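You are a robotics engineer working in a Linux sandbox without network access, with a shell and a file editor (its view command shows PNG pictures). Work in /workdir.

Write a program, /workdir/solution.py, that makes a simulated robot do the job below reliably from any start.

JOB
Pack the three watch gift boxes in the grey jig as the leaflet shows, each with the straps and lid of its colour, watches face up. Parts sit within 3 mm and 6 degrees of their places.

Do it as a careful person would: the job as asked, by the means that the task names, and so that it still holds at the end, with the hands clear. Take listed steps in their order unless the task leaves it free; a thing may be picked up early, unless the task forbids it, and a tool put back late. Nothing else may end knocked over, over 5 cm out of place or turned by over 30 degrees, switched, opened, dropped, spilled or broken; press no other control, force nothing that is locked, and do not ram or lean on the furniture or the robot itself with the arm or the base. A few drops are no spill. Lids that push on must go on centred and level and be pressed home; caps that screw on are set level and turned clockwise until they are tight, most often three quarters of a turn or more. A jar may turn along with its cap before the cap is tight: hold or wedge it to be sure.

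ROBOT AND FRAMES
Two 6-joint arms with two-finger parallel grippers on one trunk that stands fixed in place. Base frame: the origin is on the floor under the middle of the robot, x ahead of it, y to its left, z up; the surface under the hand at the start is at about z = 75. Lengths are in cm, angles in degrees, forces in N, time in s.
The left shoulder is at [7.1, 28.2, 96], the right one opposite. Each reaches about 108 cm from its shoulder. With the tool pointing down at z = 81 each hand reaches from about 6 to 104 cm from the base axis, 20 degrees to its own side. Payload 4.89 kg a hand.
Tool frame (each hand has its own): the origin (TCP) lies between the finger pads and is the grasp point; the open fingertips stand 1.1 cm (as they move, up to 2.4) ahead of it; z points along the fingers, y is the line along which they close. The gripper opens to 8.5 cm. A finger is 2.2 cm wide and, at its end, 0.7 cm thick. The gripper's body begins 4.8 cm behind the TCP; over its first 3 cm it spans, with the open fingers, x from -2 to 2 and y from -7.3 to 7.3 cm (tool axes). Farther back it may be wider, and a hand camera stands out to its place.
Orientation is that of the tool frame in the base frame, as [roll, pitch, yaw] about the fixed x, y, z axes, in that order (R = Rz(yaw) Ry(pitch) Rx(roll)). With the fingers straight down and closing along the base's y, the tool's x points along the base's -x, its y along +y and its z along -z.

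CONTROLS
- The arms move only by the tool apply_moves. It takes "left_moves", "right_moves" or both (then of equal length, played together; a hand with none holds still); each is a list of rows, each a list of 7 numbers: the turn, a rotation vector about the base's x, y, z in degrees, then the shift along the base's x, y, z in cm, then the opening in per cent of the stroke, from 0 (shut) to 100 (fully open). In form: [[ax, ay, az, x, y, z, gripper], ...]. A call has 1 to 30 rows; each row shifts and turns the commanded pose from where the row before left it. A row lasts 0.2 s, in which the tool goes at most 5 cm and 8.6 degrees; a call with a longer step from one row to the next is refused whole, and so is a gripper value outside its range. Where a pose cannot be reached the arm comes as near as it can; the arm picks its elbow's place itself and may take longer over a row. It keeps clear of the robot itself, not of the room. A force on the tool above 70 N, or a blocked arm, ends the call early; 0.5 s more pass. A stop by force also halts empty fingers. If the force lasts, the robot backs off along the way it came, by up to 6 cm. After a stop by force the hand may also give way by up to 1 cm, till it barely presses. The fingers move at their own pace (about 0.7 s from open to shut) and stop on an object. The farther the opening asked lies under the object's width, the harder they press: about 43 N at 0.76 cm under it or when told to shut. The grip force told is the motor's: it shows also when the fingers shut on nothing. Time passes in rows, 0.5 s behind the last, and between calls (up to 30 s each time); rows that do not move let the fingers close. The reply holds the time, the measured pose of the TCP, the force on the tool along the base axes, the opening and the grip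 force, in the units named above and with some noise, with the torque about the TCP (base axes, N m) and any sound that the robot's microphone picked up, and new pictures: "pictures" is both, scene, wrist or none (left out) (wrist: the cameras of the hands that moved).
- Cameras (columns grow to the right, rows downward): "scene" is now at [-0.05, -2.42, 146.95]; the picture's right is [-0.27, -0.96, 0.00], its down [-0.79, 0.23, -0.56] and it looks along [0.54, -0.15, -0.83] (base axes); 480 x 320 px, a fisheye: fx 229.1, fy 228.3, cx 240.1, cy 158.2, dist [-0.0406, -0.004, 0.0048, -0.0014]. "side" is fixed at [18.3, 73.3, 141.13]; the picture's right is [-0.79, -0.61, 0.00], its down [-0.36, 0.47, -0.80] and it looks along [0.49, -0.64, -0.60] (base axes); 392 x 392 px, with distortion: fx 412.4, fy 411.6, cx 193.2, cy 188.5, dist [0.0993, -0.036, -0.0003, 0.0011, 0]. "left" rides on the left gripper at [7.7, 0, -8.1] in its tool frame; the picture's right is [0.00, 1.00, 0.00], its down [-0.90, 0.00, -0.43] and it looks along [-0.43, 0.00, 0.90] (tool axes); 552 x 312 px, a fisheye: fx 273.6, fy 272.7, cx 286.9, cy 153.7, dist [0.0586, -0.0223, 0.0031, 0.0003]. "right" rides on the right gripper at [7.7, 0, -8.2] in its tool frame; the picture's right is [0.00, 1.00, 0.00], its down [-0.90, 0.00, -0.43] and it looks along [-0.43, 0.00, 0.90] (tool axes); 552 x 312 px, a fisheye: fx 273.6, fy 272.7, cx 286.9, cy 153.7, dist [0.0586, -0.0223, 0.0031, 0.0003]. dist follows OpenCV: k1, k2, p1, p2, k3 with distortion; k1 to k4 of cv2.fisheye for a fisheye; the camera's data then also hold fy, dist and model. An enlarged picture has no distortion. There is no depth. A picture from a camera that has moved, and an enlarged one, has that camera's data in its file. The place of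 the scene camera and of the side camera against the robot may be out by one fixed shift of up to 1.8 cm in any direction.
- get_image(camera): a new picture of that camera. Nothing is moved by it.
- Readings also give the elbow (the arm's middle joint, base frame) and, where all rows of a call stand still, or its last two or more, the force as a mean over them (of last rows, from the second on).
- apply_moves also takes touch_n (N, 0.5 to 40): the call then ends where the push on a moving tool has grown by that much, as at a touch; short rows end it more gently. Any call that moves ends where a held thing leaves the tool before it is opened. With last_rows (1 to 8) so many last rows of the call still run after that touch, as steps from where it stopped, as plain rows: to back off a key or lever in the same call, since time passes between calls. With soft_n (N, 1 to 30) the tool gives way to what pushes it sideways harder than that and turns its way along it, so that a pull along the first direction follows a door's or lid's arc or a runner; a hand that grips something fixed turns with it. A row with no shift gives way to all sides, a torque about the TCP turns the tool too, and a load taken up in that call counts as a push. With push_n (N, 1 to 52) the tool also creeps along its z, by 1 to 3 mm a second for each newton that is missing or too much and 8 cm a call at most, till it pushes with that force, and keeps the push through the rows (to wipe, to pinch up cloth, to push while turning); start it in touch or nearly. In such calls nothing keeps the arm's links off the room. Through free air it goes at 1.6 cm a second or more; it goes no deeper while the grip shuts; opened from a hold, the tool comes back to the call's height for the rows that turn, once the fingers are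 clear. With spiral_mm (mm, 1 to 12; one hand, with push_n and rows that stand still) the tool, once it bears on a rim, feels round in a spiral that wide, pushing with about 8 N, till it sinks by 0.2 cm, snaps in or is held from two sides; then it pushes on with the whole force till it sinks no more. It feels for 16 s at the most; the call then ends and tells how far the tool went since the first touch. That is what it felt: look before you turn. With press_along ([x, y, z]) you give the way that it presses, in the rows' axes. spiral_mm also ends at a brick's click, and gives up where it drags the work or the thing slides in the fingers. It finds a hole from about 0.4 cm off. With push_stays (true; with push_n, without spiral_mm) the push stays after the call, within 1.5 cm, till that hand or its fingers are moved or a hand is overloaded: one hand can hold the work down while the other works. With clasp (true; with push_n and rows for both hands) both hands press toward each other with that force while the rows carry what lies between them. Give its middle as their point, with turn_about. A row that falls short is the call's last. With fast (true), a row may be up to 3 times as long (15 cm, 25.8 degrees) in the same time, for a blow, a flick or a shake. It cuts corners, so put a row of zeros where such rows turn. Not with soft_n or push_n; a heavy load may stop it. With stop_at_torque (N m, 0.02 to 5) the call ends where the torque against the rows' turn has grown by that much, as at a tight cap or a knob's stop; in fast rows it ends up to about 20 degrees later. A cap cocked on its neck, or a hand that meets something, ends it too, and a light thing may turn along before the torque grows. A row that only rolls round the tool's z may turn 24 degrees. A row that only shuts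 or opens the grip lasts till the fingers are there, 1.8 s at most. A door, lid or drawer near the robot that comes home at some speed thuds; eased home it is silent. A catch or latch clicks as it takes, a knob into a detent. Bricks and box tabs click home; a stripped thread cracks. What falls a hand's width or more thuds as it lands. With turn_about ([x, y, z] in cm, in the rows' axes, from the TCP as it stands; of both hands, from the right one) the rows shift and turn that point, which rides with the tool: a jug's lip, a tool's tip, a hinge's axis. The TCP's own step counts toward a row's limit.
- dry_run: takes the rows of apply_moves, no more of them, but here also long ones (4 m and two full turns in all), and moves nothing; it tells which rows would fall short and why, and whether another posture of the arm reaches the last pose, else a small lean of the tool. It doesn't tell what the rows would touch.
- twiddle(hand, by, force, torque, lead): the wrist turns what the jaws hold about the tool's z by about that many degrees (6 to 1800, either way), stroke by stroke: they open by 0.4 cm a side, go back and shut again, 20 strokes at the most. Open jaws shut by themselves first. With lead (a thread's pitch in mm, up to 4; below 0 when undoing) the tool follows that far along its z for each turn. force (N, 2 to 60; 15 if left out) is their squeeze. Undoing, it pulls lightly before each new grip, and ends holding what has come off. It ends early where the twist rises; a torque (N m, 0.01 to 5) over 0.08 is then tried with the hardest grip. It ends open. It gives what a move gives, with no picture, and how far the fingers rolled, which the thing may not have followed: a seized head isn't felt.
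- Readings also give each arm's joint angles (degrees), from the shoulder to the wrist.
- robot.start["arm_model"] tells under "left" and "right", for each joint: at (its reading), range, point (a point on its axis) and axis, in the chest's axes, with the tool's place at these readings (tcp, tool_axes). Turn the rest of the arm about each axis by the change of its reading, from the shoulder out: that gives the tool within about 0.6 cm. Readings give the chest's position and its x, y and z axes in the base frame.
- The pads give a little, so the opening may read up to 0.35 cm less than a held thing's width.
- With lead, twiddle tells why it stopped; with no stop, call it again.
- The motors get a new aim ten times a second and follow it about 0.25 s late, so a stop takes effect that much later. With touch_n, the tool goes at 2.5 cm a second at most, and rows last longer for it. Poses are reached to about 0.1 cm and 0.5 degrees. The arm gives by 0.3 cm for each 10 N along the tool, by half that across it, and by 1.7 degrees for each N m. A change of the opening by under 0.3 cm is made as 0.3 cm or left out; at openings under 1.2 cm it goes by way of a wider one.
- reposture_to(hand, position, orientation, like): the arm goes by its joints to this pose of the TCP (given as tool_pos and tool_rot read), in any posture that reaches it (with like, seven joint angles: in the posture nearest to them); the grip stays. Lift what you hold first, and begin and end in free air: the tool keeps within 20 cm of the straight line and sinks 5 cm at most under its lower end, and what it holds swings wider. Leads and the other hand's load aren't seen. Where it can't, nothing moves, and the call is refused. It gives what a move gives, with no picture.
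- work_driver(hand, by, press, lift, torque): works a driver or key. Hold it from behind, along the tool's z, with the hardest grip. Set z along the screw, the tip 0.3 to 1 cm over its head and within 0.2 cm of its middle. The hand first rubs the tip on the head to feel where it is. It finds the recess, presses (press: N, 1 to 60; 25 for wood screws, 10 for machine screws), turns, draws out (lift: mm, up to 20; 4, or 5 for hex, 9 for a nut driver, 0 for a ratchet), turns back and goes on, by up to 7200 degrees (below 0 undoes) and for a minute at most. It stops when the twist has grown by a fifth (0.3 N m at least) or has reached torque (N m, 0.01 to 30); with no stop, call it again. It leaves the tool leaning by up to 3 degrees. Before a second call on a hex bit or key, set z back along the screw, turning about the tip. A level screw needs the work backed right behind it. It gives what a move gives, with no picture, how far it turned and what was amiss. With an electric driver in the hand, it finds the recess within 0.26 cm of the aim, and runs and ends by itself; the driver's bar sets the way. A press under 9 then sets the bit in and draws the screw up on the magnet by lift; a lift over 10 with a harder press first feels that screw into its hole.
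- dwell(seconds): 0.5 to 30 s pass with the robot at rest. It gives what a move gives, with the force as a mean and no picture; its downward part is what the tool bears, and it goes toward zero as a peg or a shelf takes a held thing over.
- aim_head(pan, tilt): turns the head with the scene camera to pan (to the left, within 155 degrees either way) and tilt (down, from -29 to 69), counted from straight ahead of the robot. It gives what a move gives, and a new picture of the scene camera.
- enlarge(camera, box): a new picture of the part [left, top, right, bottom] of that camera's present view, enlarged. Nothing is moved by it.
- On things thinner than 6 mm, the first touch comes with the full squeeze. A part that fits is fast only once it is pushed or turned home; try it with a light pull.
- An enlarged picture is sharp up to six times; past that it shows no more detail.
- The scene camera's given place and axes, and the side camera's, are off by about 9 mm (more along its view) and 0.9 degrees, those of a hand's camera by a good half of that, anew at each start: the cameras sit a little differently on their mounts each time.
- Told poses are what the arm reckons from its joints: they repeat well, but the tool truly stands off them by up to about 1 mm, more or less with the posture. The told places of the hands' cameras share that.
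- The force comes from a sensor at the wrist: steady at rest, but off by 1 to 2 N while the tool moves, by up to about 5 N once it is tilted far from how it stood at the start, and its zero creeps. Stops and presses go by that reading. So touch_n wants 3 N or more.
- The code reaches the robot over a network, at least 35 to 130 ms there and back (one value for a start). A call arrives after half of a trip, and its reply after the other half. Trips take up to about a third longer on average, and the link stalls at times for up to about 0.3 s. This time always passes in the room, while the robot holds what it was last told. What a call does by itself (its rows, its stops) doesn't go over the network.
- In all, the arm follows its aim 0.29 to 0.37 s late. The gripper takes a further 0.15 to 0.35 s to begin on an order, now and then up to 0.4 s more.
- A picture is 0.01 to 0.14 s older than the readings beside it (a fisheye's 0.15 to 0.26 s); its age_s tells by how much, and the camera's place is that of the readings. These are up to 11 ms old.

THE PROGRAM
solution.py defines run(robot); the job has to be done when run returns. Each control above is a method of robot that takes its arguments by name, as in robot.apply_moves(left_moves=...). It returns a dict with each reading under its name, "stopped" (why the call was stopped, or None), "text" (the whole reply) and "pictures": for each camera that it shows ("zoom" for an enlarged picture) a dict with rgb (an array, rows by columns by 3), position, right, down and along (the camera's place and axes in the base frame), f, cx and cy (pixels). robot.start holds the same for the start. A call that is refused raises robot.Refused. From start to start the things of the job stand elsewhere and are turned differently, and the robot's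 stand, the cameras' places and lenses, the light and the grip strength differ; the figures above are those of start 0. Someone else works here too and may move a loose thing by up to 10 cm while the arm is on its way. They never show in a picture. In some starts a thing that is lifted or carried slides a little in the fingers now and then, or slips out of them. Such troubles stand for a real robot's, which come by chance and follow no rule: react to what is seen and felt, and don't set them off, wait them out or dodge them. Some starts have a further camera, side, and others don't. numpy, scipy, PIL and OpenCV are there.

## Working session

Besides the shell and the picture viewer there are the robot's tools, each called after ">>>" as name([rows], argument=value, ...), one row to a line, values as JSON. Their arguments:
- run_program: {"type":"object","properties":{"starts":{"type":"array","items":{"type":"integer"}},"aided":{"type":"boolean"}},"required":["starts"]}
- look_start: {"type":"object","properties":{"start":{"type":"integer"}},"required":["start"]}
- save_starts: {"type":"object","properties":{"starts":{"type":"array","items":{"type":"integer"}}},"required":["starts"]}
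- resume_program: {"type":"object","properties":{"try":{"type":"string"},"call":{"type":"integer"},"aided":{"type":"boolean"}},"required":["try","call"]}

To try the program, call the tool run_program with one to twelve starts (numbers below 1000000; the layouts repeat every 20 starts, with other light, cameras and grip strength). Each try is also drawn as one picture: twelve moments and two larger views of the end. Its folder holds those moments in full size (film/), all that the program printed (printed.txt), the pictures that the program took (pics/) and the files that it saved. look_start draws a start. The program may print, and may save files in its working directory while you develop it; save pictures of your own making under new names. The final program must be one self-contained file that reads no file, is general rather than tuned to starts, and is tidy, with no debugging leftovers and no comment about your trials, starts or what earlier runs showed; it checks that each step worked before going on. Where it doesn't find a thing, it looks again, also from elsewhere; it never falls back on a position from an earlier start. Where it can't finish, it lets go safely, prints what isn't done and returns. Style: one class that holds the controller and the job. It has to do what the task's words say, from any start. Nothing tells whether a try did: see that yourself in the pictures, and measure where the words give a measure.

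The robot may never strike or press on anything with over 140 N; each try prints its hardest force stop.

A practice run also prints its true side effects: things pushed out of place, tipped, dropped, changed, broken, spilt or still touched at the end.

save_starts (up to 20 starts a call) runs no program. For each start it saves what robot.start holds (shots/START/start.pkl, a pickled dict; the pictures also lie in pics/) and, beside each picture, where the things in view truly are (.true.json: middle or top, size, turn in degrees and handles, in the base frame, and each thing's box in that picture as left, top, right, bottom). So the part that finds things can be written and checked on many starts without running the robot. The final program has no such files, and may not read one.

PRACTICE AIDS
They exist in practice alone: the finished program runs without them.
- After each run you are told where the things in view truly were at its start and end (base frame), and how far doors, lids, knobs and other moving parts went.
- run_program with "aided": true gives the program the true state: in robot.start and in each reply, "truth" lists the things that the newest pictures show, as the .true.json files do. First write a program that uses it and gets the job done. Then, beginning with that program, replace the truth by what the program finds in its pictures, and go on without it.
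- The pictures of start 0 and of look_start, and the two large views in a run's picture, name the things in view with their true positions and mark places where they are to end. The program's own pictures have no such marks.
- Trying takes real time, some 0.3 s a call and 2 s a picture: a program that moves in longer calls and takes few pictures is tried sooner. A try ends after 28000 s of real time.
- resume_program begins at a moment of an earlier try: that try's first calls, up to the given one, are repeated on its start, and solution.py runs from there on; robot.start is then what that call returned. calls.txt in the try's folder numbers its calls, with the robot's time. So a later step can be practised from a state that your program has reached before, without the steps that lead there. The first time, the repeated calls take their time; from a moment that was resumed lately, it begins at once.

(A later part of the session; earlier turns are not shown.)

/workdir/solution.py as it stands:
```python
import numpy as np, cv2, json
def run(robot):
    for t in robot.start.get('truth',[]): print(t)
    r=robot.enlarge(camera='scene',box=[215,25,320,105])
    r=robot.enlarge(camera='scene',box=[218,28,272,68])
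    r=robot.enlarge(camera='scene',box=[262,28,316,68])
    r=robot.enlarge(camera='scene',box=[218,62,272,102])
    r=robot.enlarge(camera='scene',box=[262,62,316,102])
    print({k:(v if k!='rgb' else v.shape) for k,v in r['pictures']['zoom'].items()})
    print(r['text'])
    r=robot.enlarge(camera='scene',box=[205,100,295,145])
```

View /workdir/v.png

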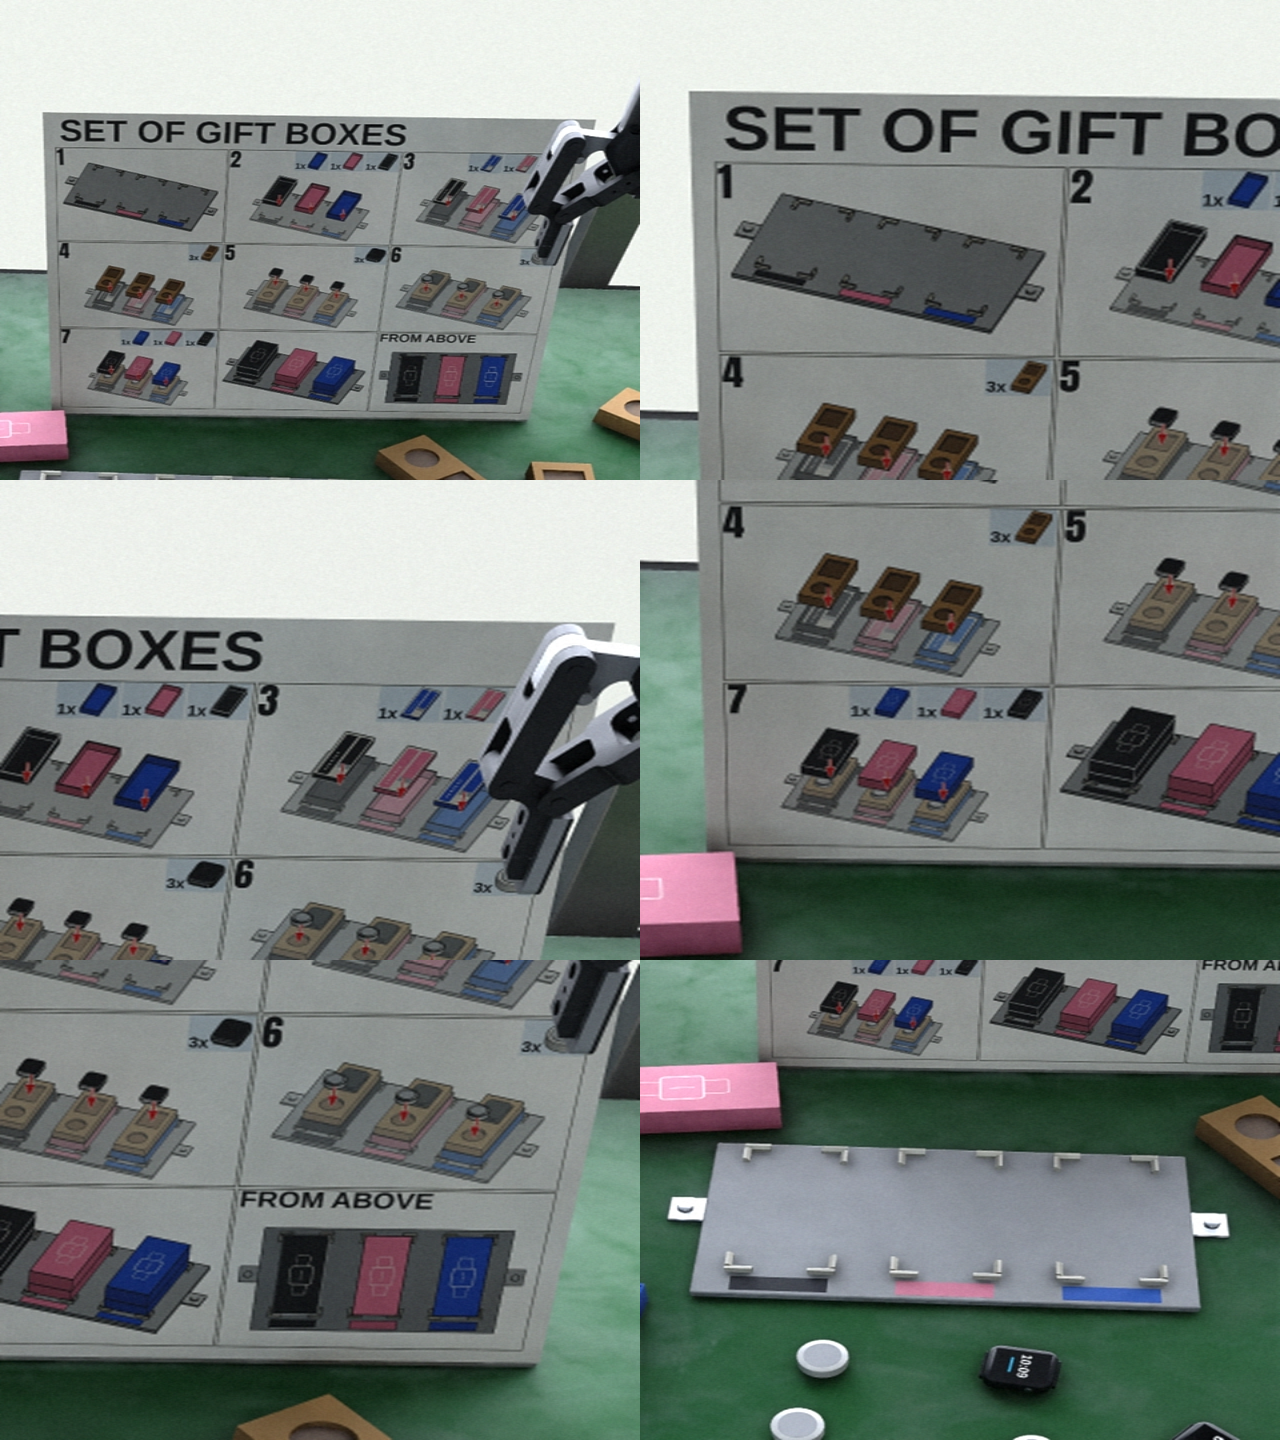

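```bash
cd /workdir; python3 -c "
import cv2,numpy as np
for nm,rng in (('v',range(0,12)),('v2',range(12,20))):
  im=[cv2.imread(f'shots/{s}/pics/000_scene.png') for s in rng]
  im=[cv2.resize(i[0:220,60:420],None,fx=1.5,fy=1.5,interpolation=cv2.INTER_CUBIC) for i in im]
  while len(im)%3: im.append(im[0]*0)
  cv2.imwrite(nm+'.png',np.vstack([np.hstack(im[i:i+3]) for i in range(0,len(im),3)]))
"
```

```text
(no output)
```

View /workdir/v.png

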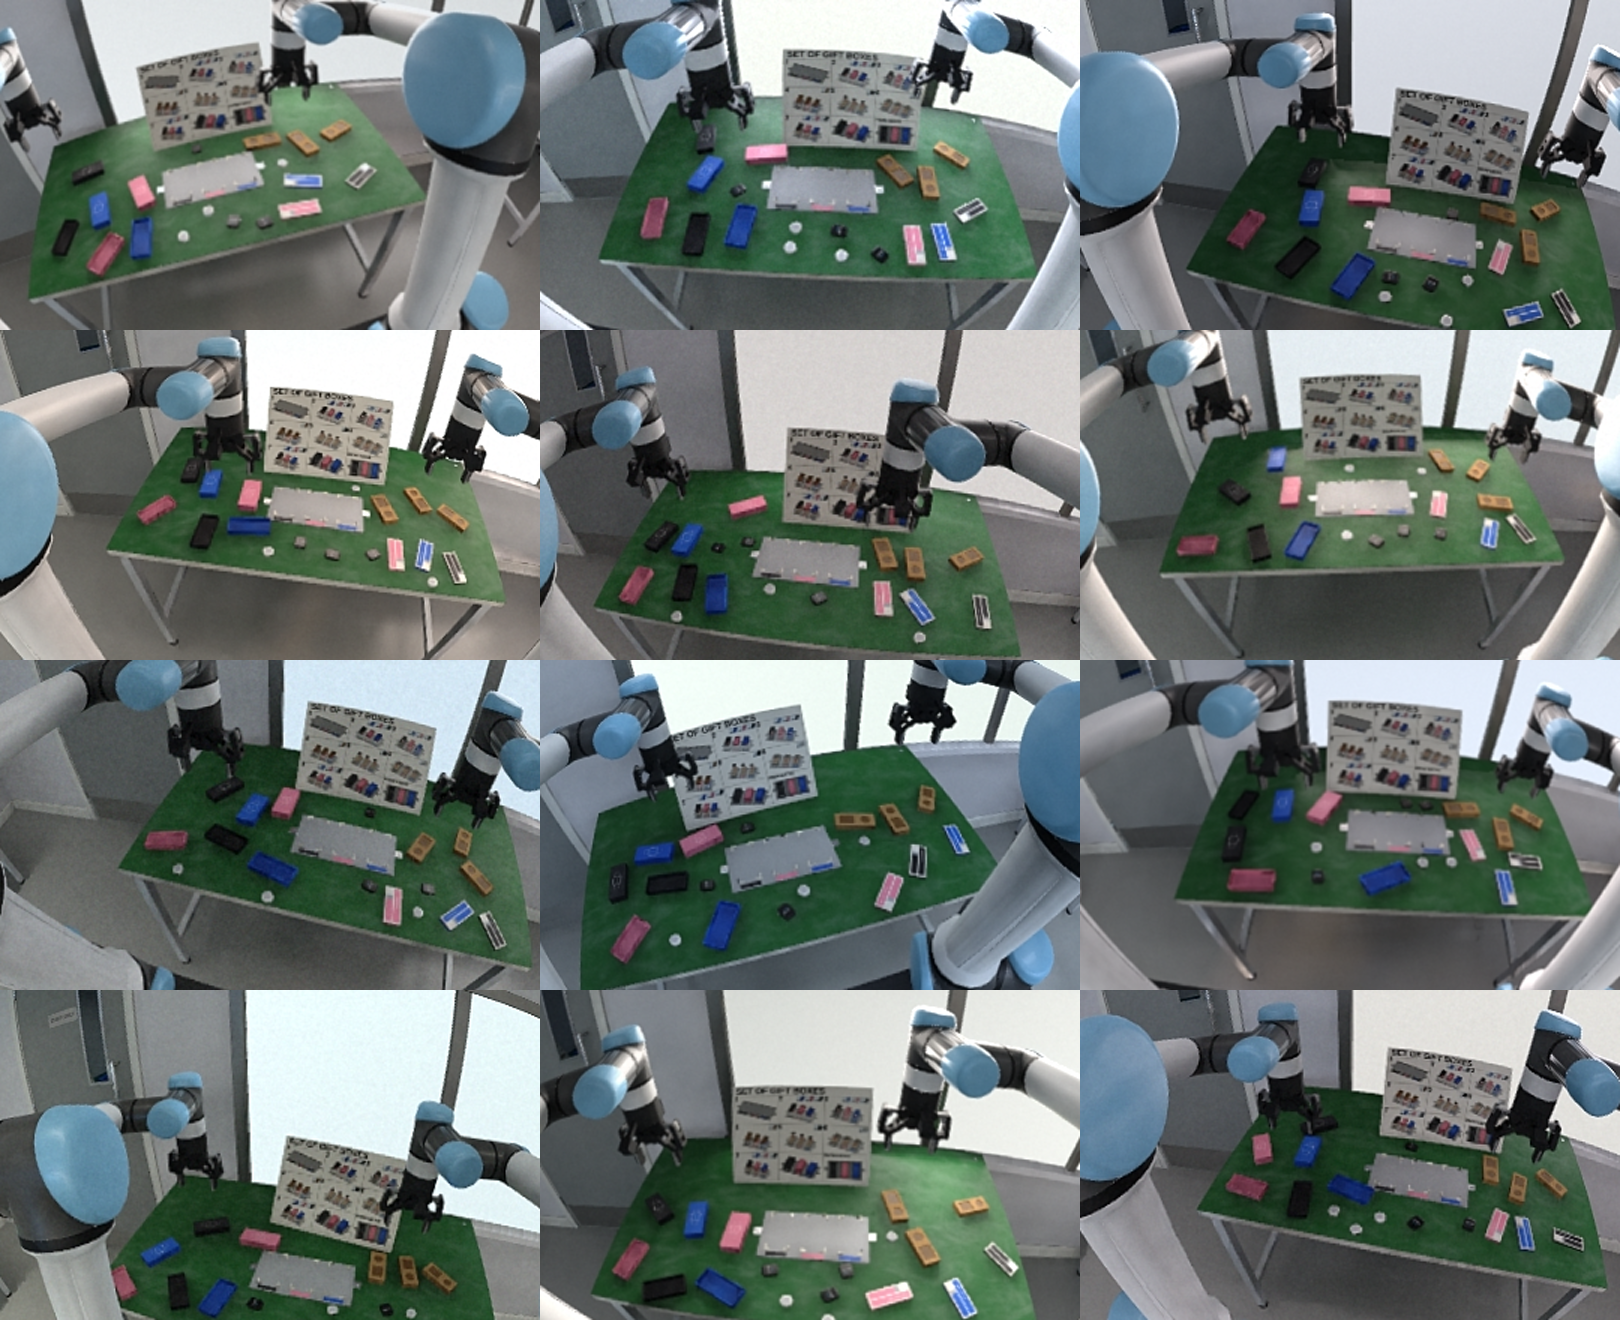

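View /workdir/v2.png

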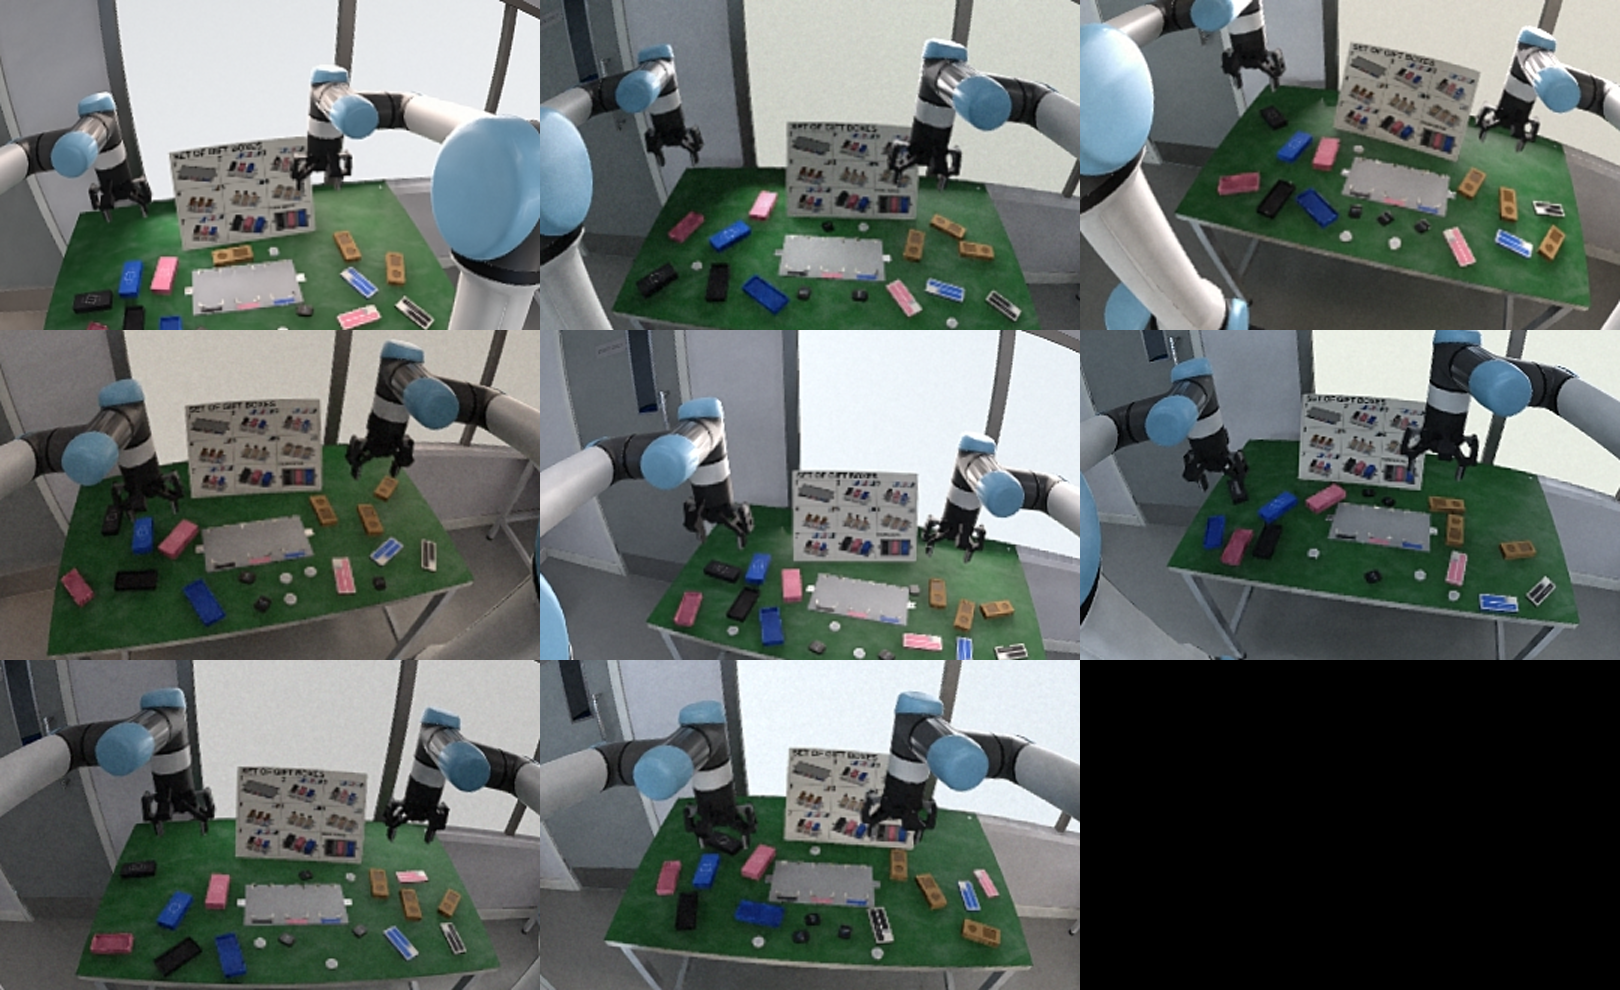

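```bash
cd /workdir; cat > devlib.py <<'E'
import numpy as np, cv2, json, pickle
from scipy.spatial.transform import Rotation as Rot
def Rz(a): return Rot.from_euler('z',a,degrees=True).as_matrix()
def Ry(a): return Rot.from_euler('y',a,degrees=True).as_matrix()
DOWN=np.diag([-1.,1,-1])
class D:
    def __init__(s,robot):
        s.r=robot; s.last=robot.start
        s.p={h:np.array(robot.start[h+'_tool_pos']) for h in('left','right')}
        s.R={h:Rot.from_euler('xyz',robot.start[h+'_tool_rot'],degrees=True).as_matrix() for h in('left','right')}
        s.g={'left':100,'right':100}
    def go(s,h,p,R=None,g=None,step=4.5,hold=0,**kw):
        R=s.R[h] if R is None else R
        if g is not None: s.g[h]=g
        d=np.array(p)-s.p[h]; rv=Rot.from_matrix(R@s.R[h].T).as_rotvec(degrees=True)
        n=int(max(1,np.ceil(np.linalg.norm(d)/step),np.ceil(np.linalg.norm(rv)/8.4)))
        rows=[[*(rv/n),*(d/n),s.g[h]]]*n+[[0,0,0,0,0,0,s.g[h]]]*hold
        rows=[[float(x) for x in r] for r in rows]
        for i in range(0,len(rows),30):
            s.last=s.r.apply_moves(**{h+'_moves':rows[i:i+30]},**kw)
        s.p[h]=np.array(p,float); s.R[h]=R
        print(h,np.round(p,2),s.last[h+'_tool_pos'],s.last[h+'_tool_rot'],s.last[h+'_ft_force'],s.last[h+'_finger_gap'],s.last[h+'_grip_force'],s.last['stopped'],s.last['t'])
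        if s.last['stopped']: s.p[h]=np.array(s.last[h+'_tool_pos'])
        return s.last
E
cat > body.py <<'E'
def run(robot):
    d=D(robot)
    d.go('right',[60,-25,104],DOWN)
    d.go('left',[52,35,105],DOWN)
    r=d.go('right',[66,-3,100],Ry(-35)@DOWN,hold=2,pictures='both')
    print(r['text'])
    for y in (40,120,200):
        for x in (150,240,330):
            robot.enlarge(camera='right',box=[x,y-20,x+100,y+80])
E
cat devlib.py body.py > solution.py
```

```text
(no output)
```

>>> run_program(starts=[1])

```text
start 1: the program ran to its end; ended at 6 s after 12 calls; force stops 0; side effects: none; picture: runs/004_start1/film.png
truly, at the start (base frame, cm): black box bottom middle [45.1, 31.8, 75.9], turned -89.0 degrees; black strap pack middle [57.0, -42.3, 75.5], turned -150.0 degrees; brown box inlay middle [69.3, -20.6, 76.0], turned 124.0 degrees; finished smartwatch middle [59.9, 23.2, 75.6], turned -140.0 degrees; round white charger middle [42.5, 7.4, 75.5], turned -159.0 degrees; black box lid middle [81.1, 37.8, 76.2], turned -78.0 degrees; pink box bottom middle [49.7, 45.6, 75.9], turned -85.0 degrees; pink strap pack middle [44.8, -23.4, 75.5], turned -89.0 degrees; brown box inlay middle [65.9, -30.3, 76.0], turned -91.0 degrees; finished smartwatch middle [41.6, -14.3, 75.6], turned -41.0 degrees; round white charger middle [48.4, 6.5, 75.5], turned 102.0 degrees; pink box lid middle [73.8, 17.0, 76.2], turned -173.0 degrees; blue box bottom middle [48.0, 20.2, 75.9], turned -97.0 degrees; blue strap pack middle [46.1, -31.5, 75.5], turned -84.0 degrees; brown box inlay middle [78.8, -41.0, 76.0], turned 141.0 degrees; finished smartwatch middle [47.9, -4.3, 75.6], turned 171.0 degrees
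truly, at the end (base frame, cm): black box bottom middle [45.1, 31.8, 75.9], turned -89.0 degrees; black strap pack middle [57.0, -42.3, 75.5], turned -150.0 degrees; brown box inlay middle [69.3, -20.6, 76.0], turned 124.0 degrees; finished smartwatch middle [59.9, 23.2, 75.6], turned -140.0 degrees; round white charger middle [42.5, 7.4, 75.5], turned -159.0 degrees; black box lid middle [81.1, 37.8, 76.2], turned -78.0 degrees; pink box bottom middle [49.7, 45.6, 75.9], turned -85.0 degrees; pink strap pack middle [44.8, -23.4, 75.5], turned -89.0 degrees; brown box inlay middle [65.9, -30.3, 76.0], turned -91.0 degrees; finished smartwatch middle [41.6, -14.3, 75.6], turned -41.0 degrees; round white charger middle [48.4, 6.5, 75.5], turned 102.0 degrees; pink box lid middle [73.8, 17.0, 76.2], turned -173.0 degrees; blue box bottom middle [48.0, 20.2, 75.9], turned -97.0 degrees; blue strap pack middle [46.1, -31.5, 75.5], turned -84.0 degrees; brown box inlay middle [78.8, -41.0, 76.0], turned 141.0 degrees; finished smartwatch middle [47.9, -4.3, 75.6], turned 171.0 degrees
right [ 60 -25 104] [59.95, -25.0, 103.98] [180.0, 0.2, -180.0] [-0.1, 0.6, -0.2] 8.52 0.1 None 1.2
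left [ 52  35 105] [52.02, 34.99, 105.03] [-179.8, 0.0, -180.0] [-0.2, -0.2, 0.1] 8.52 0.1 None 2.8
right [ 66  -3 100] [65.96, -2.93, 99.99] [-179.7, 34.9, 180.0] [0.0, -0.6, 0.0] 8.52 0.1 None 5.2
t: 5.2
left_tool_pos: [52.03, 35.0, 105.04]
left_tool_rot: [-180.0, 0.0, -180.0]
left_ft_force: [-0.1, -0.3, 0.1]
left_mean force: [-0.04, -0.28, 0.14]
left_moment: [0.04, -0.01, 0.0]
left_finger_gap: 8.52
left_grip_force: 0.1
left_joint angles: [-8.1, -4.8, 0.0, 108.2, 103.4, 90.0, -8.1]
left_elbow: [2.62, 40.8, 138.41]
right_tool_pos: [65.96, -2.93, 99.99]
right_tool_rot: [-179.7, 34.9, 180.0]
right_ft_force: [0.0, -0.6, 0.0]
right_mean force: [0.42, 0.02, 0.25]
right_moment: [0.08, 0.0, 0.07]
right_finger_gap: 8.52
right_grip_force: 0.1
right_joint angles: [27.6, 23.6, 0.0, 97.7, 152.9, 105.6, 23.2]
right_elbow: [20.7, -33.5, 135.02]
right joints allow a turn about the tool's z of: [150.0, -190.0]
chest position: [-0.01, 0.0, 95.98]
chest axes: [[1.0, 0.0, 0.0], [0.0, 1.0, 0.0], [0.0, 0.0, 1.0]]
head pan, tilt: [2.4, 58.4]
```

```bash
cd /workdir; ls runs/004_start1/pics; cat > mont.py <<'E'
import sys,cv2,numpy as np
def mont(ims,cols,out='/workdir/v.png',w=None):
    ims=[cv2.imread(i) if isinstance(i,str) else i for i in ims]
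    if w: ims=[cv2.resize(i,(w,int(i.shape[0]*w/i.shape[1])),interpolation=cv2.INTER_AREA if w<i.shape[1] else cv2.INTER_CUBIC) for i in ims]
    H=max(i.shape[0] for i in ims);W=max(i.shape[1] for i in ims)
    ims=[np.pad(i if i.ndim==3 else np.dstack([i]*3),((0,H-i.shape[0]),(0,W-i.shape[1]),(0,0))) for i in ims]
    while len(ims)%cols: ims.append(ims[0]*0)
    cv2.imwrite(out,np.vstack([np.hstack(ims[i:i+cols]) for i in range(0,len(ims),cols)]))
if __name__=='__main__':
    mont(sys.argv[3:],int(sys.argv[1]),w=int(sys.argv[2]) or None)
E
python3 -c "
from mont import *
import glob
f=sorted(glob.glob('runs/004_start1/pics/*zoom.png'))
mont([cv2.rotate(cv2.imread(i),cv2.ROTATE_180) for i in f[::-1]],3)"
```

```text
000_left.json
000_left.png
000_right.json
000_right.png
000_scene.json
000_scene.png
000_side.json
000_side.png
003_right.json
003_right.png
003_scene.json
003_scene.png
004_zoom.json
004_zoom.png
005_zoom.json
005_zoom.png
006_zoom.json
006_zoom.png
007_zoom.json
007_zoom.png
008_zoom.json
008_zoom.png
009_zoom.json
009_zoom.png
010_zoom.json
010_zoom.png
011_zoom.json
011_zoom.png
012_zoom.json
012_zoom.png
```

View /workdir/v.png

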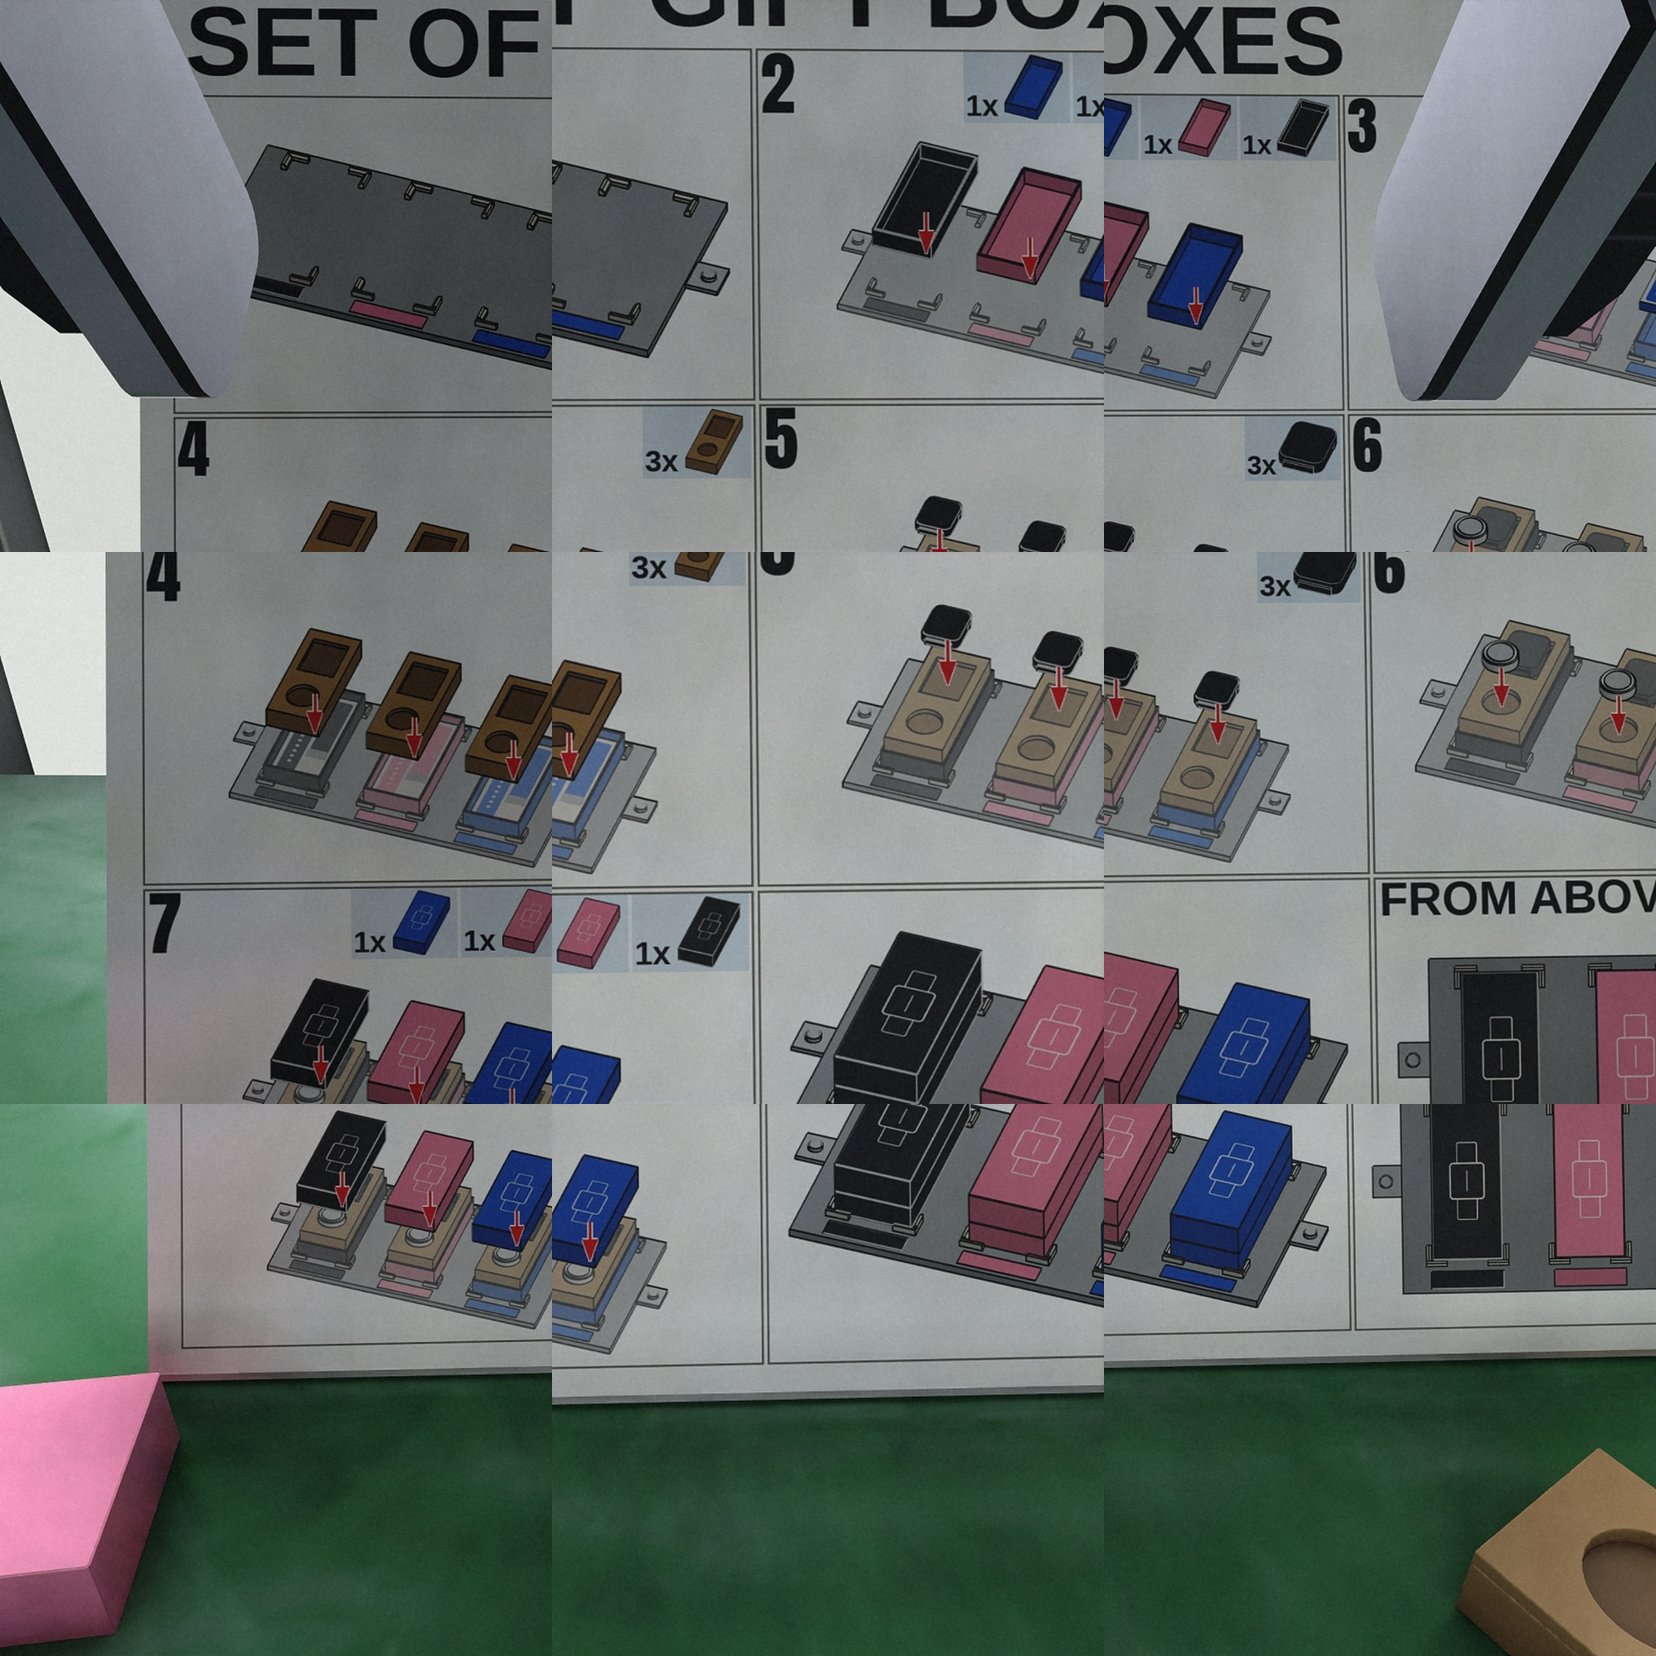

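```bash
cd /workdir; cat > body.py <<'E'
def proj(pic,P):
    d=np.array(P)-pic['position']; v=np.array([d@pic['right'],d@pic['down'],d@pic['along']])
    if 'dist' not in pic: return np.array([pic['cx']+pic['f']*v[0]/v[2],pic['cy']+pic['f']*v[1]/v[2]])
    r=np.hypot(v[0],v[1]); th=np.arctan2(r,v[2]); k=pic['dist']
    td=th*(1+k[0]*th**2+k[1]*th**4+k[2]*th**6+k[3]*th**8)
    return np.array([pic['cx']+pic['f']*td*v[0]/r,pic['cy']+pic['fy']*td*v[1]/r])
def run(robot):
    d=D(robot)
    d.go('right',[60,-25,104],DOWN)
    d.go('left',[52,35,105],DOWN)
    r=d.go('right',[72,-9,95],Ry(-45)@DOWN,hold=2,pictures='wrist')
    for b in ([325,110,395,180],[215,110,295,190],[210,200,290,280]):
        robot.enlarge(camera='right',box=b)
    def look(h,P,w,z=84,yaw=0,dx=0):
        d.go(h,[d.p[h][0],d.p[h][1],max(d.p[h][2],88)])
        r=d.go(h,np.array([P[0],P[1],z])+Rz(yaw)@[dx,0,0],Rz(yaw)@DOWN,hold=2,pictures='wrist')
        u,v=proj(r['pictures'][h],P)
        z=robot.enlarge(camera=h,box=[int(u-w),int(max(0,v-w)),int(u+w),int(v+w)])
        print(z['text'],{k:(v if k!='rgb' else v.shape) for k,v in z['pictures']['zoom'].items()})
    d.go('right',[62,-9,95],DOWN)
    look('right',[47.9,-4.3,76],45)
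    look('right',[48.4,6.5,76],45)
    look('right',[62,-9,75.5],110,z=86)
    look('right',[65.9,-30.3,77],110)
    look('right',[44.8,-23.4,76],110)
    look('left',[48,20.2,76.9],110)
    look('left',[73.8,17,77.4],110)
    look('left',[45.1,31.8,76.9],110)
E
cat devlib.py body.py > solution.py
```

```text
(no output)
```

>>> run_program(starts=[1])

```text
start 1: the program ran to its end; ended at 35 s after 31 calls; force stops 0; side effects: none; picture: runs/005_start1/film.png
truly, at the start (base frame, cm): black box bottom middle [45.1, 31.8, 75.9], turned -89.0 degrees; black strap pack middle [57.0, -42.3, 75.5], turned -150.0 degrees; brown box inlay middle [69.3, -20.6, 76.0], turned 124.0 degrees; finished smartwatch middle [59.9, 23.2, 75.6], turned -140.0 degrees; round white charger middle [42.5, 7.4, 75.5], turned -159.0 degrees; black box lid middle [81.1, 37.8, 76.2], turned -78.0 degrees; pink box bottom middle [49.7, 45.6, 75.9], turned -85.0 degrees; pink strap pack middle [44.8, -23.4, 75.5], turned -89.0 degrees; brown box inlay middle [65.9, -30.3, 76.0], turned -91.0 degrees; finished smartwatch middle [41.6, -14.3, 75.6], turned -41.0 degrees; round white charger middle [48.4, 6.5, 75.5], turned 102.0 degrees; pink box lid middle [73.8, 17.0, 76.2], turned -173.0 degrees; blue box bottom middle [48.0, 20.2, 75.9], turned -97.0 degrees; blue strap pack middle [46.1, -31.5, 75.5], turned -84.0 degrees; brown box inlay middle [78.8, -41.0, 76.0], turned 141.0 degrees; finished smartwatch middle [47.9, -4.3, 75.6], turned 171.0 degrees
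truly, at the end (base frame, cm): black box bottom middle [45.1, 31.8, 75.9], turned -89.0 degrees; black strap pack middle [57.0, -42.3, 75.5], turned -150.0 degrees; brown box inlay middle [69.3, -20.6, 76.0], turned 124.0 degrees; finished smartwatch middle [59.9, 23.2, 75.6], turned -140.0 degrees; round white charger middle [42.5, 7.4, 75.5], turned -159.0 degrees; black box lid middle [81.1, 37.8, 76.2], turned -78.0 degrees; pink box bottom middle [49.7, 45.6, 75.9], turned -85.0 degrees; pink strap pack middle [44.8, -23.4, 75.5], turned -89.0 degrees; brown box inlay middle [65.9, -30.3, 76.0], turned -91.0 degrees; finished smartwatch middle [41.6, -14.3, 75.6], turned -41.0 degrees; round white charger middle [48.4, 6.5, 75.5], turned 102.0 degrees; pink box lid middle [73.8, 17.0, 76.2], turned -173.0 degrees; blue box bottom middle [48.0, 20.2, 75.9], turned -97.0 degrees; blue strap pack middle [46.1, -31.5, 75.5], turned -84.0 degrees; brown box inlay middle [78.8, -41.0, 76.0], turned 141.0 degrees; finished smartwatch middle [47.9, -4.3, 75.6], turned 171.0 degrees
8.95, 87.98] [-180.0, 0.0, 180.0] [0.4, -0.4, -0.7] 8.52 0.1 None 18.1
right [ 65.9 -30.3  84. ] [65.89, -30.23, 84.02] [-180.0, 0.0, 180.0] [0.5, 0.3, 0.0] 8.52 0.0 None 20.3
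2.26 times; it has an f, cx and cy of its own {'position': array([ 58.3 , -30.21,  92.13]), 'right': array([-7.0e-04,  1.0e+00, -1.8e-03]), 'down': array([0.9033, 0.0014, 0.429 ]), 'along': array([ 0.429 , -0.0014, -0.9033]), 'f': 619.6, 'cx': 281.0, 'cy': 261.1, 'age_s': 0.219, 'rgb': (552, 552, 3)}
right [ 65.9 -30.3  88. ] [65.89, -30.25, 88.01] [-180.0, 0.0, 180.0] [0.8, 0.3, 0.0] 8.52 0.1 None 21.4
right [ 44.8 -23.4  84. ] [44.73, -23.32, 83.94] [-180.0, 0.0, 180.0] [0.6, 0.1, 0.3] 8.52 0.2 None 23.8
2.27 times; it has an f, cx and cy of its own {'position': array([ 37.16, -23.28,  92.06]), 'right': array([-7.0e-04,  1.0e+00, -1.4e-03]), 'down': array([0.9034, 0.0012, 0.4287]), 'along': array([ 0.4287, -0.001 , -0.9034]), 'f': 620.0, 'cx': 281.0, 'cy': 275.1, 'age_s': 0.208, 'rgb': (552, 552, 3)}
left [ 52.  35. 105.] [52.03, 34.99, 105.04] [-180.0, 0.0, -180.0] [-0.1, -0.2, 0.4] 8.52 0.0 None 25.0
left [48.  20.2 84. ] [47.97, 20.19, 84.02] [-180.0, -0.1, -180.0] [-0.2, -0.5, 0.4] 8.52 0.0 None 27.4
2.27 times; it has an f, cx and cy of its own {'position': array([40.42, 20.16, 92.26]), 'right': array([-4.0e-04,  1.0e+00, -1.6e-03]), 'down': array([0.9036, 0.0011, 0.4283]), 'along': array([ 0.4283, -0.0013, -0.9036]), 'f': 620.3, 'cx': 272.8, 'cy': 263.9, 'age_s': 0.187, 'rgb': (552, 552, 3)}
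left [48.  20.2 88. ] [48.01, 20.17, 87.99] [-180.0, 0.0, -180.0] [0.1, 0.1, 0.2] 8.52 0.0 None 28.5
left [73.8 17.  84. ] [73.79, 17.06, 83.98] [-180.0, -0.1, -180.0] [-0.1, 0.2, 0.3] 8.52 0.0 None 30.9
2.26 times; it has an f, cx and cy of its own {'position': array([66.23, 17.02, 92.21]), 'right': array([-4.0e-04,  1.0e+00, -1.6e-03]), 'down': array([0.9035, 0.001 , 0.4285]), 'along': array([ 0.4285, -0.0013, -0.9035]), 'f': 618.7, 'cx': 278.2, 'cy': 255.5, 'age_s': 0.189, 'rgb': (552, 552, 3)}
left [73.8 17.  88. ] [73.81, 17.03, 87.94] [-180.0, 0.0, -180.0] [-0.3, 0.1, 0.0] 8.52 0.1 None 32.0
left [45.1 31.8 84. ] [45.09, 31.79, 83.97] [-180.0, 0.0, -180.0] [0.3, -0.4, 0.1] 8.52 0.0 None 34.8
2.27 times; it has an f, cx and cy of its own {'position': array([37.53, 31.78, 92.19]), 'right': array([-6.e-04,  1.e+00, -2.e-03]), 'down': array([0.9034, 0.0013, 0.4289]), 'along': array([ 0.4289, -0.0015, -0.9034]), 'f': 620.3, 'cx': 275.5, 'cy': 263.9, 'age_s': 0.179, 'rgb': (552, 552, 3)}
```

```bash
cd /workdir; python3 -c "
from mont import *
import glob
f=sorted(glob.glob('runs/005_start1/pics/*zoom.png'))
f.append(sorted(glob.glob('runs/005_start1/pics/*right.png'))[-2])
mont([cv2.rotate(cv2.imread(i),cv2.ROTATE_180) for i in f],3)"; cat runs/005_start1/pics/000_right.json; echo; cat runs/005_start1/pics/003_right.json
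```

```text
{"position": [60.85, -25.48, 112.44], "right": [-0.0009, 1.0, -0.0012], "down": [0.903, 0.0013, 0.4296], "along": [0.4296, -0.0007, -0.903], "f": 273.6, "cx": 286.9, "cy": 153.7, "fy": 272.7, "dist": [0.0586, -0.0223, 0.0031, 0.0003], "model": "fisheye", "age_s": 0.198}
{"position": [60.91, -8.85, 95.25], "right": [0.0029, 1.0, -0.0043], "down": [0.334, 0.0031, 0.9426], "along": [0.9425, -0.0043, -0.334], "f": 273.6, "cx": 286.9, "cy": 153.7, "fy": 272.7, "dist": [0.0586, -0.0223, 0.0031, 0.0003], "model": "fisheye", "age_s": 0.205}
```

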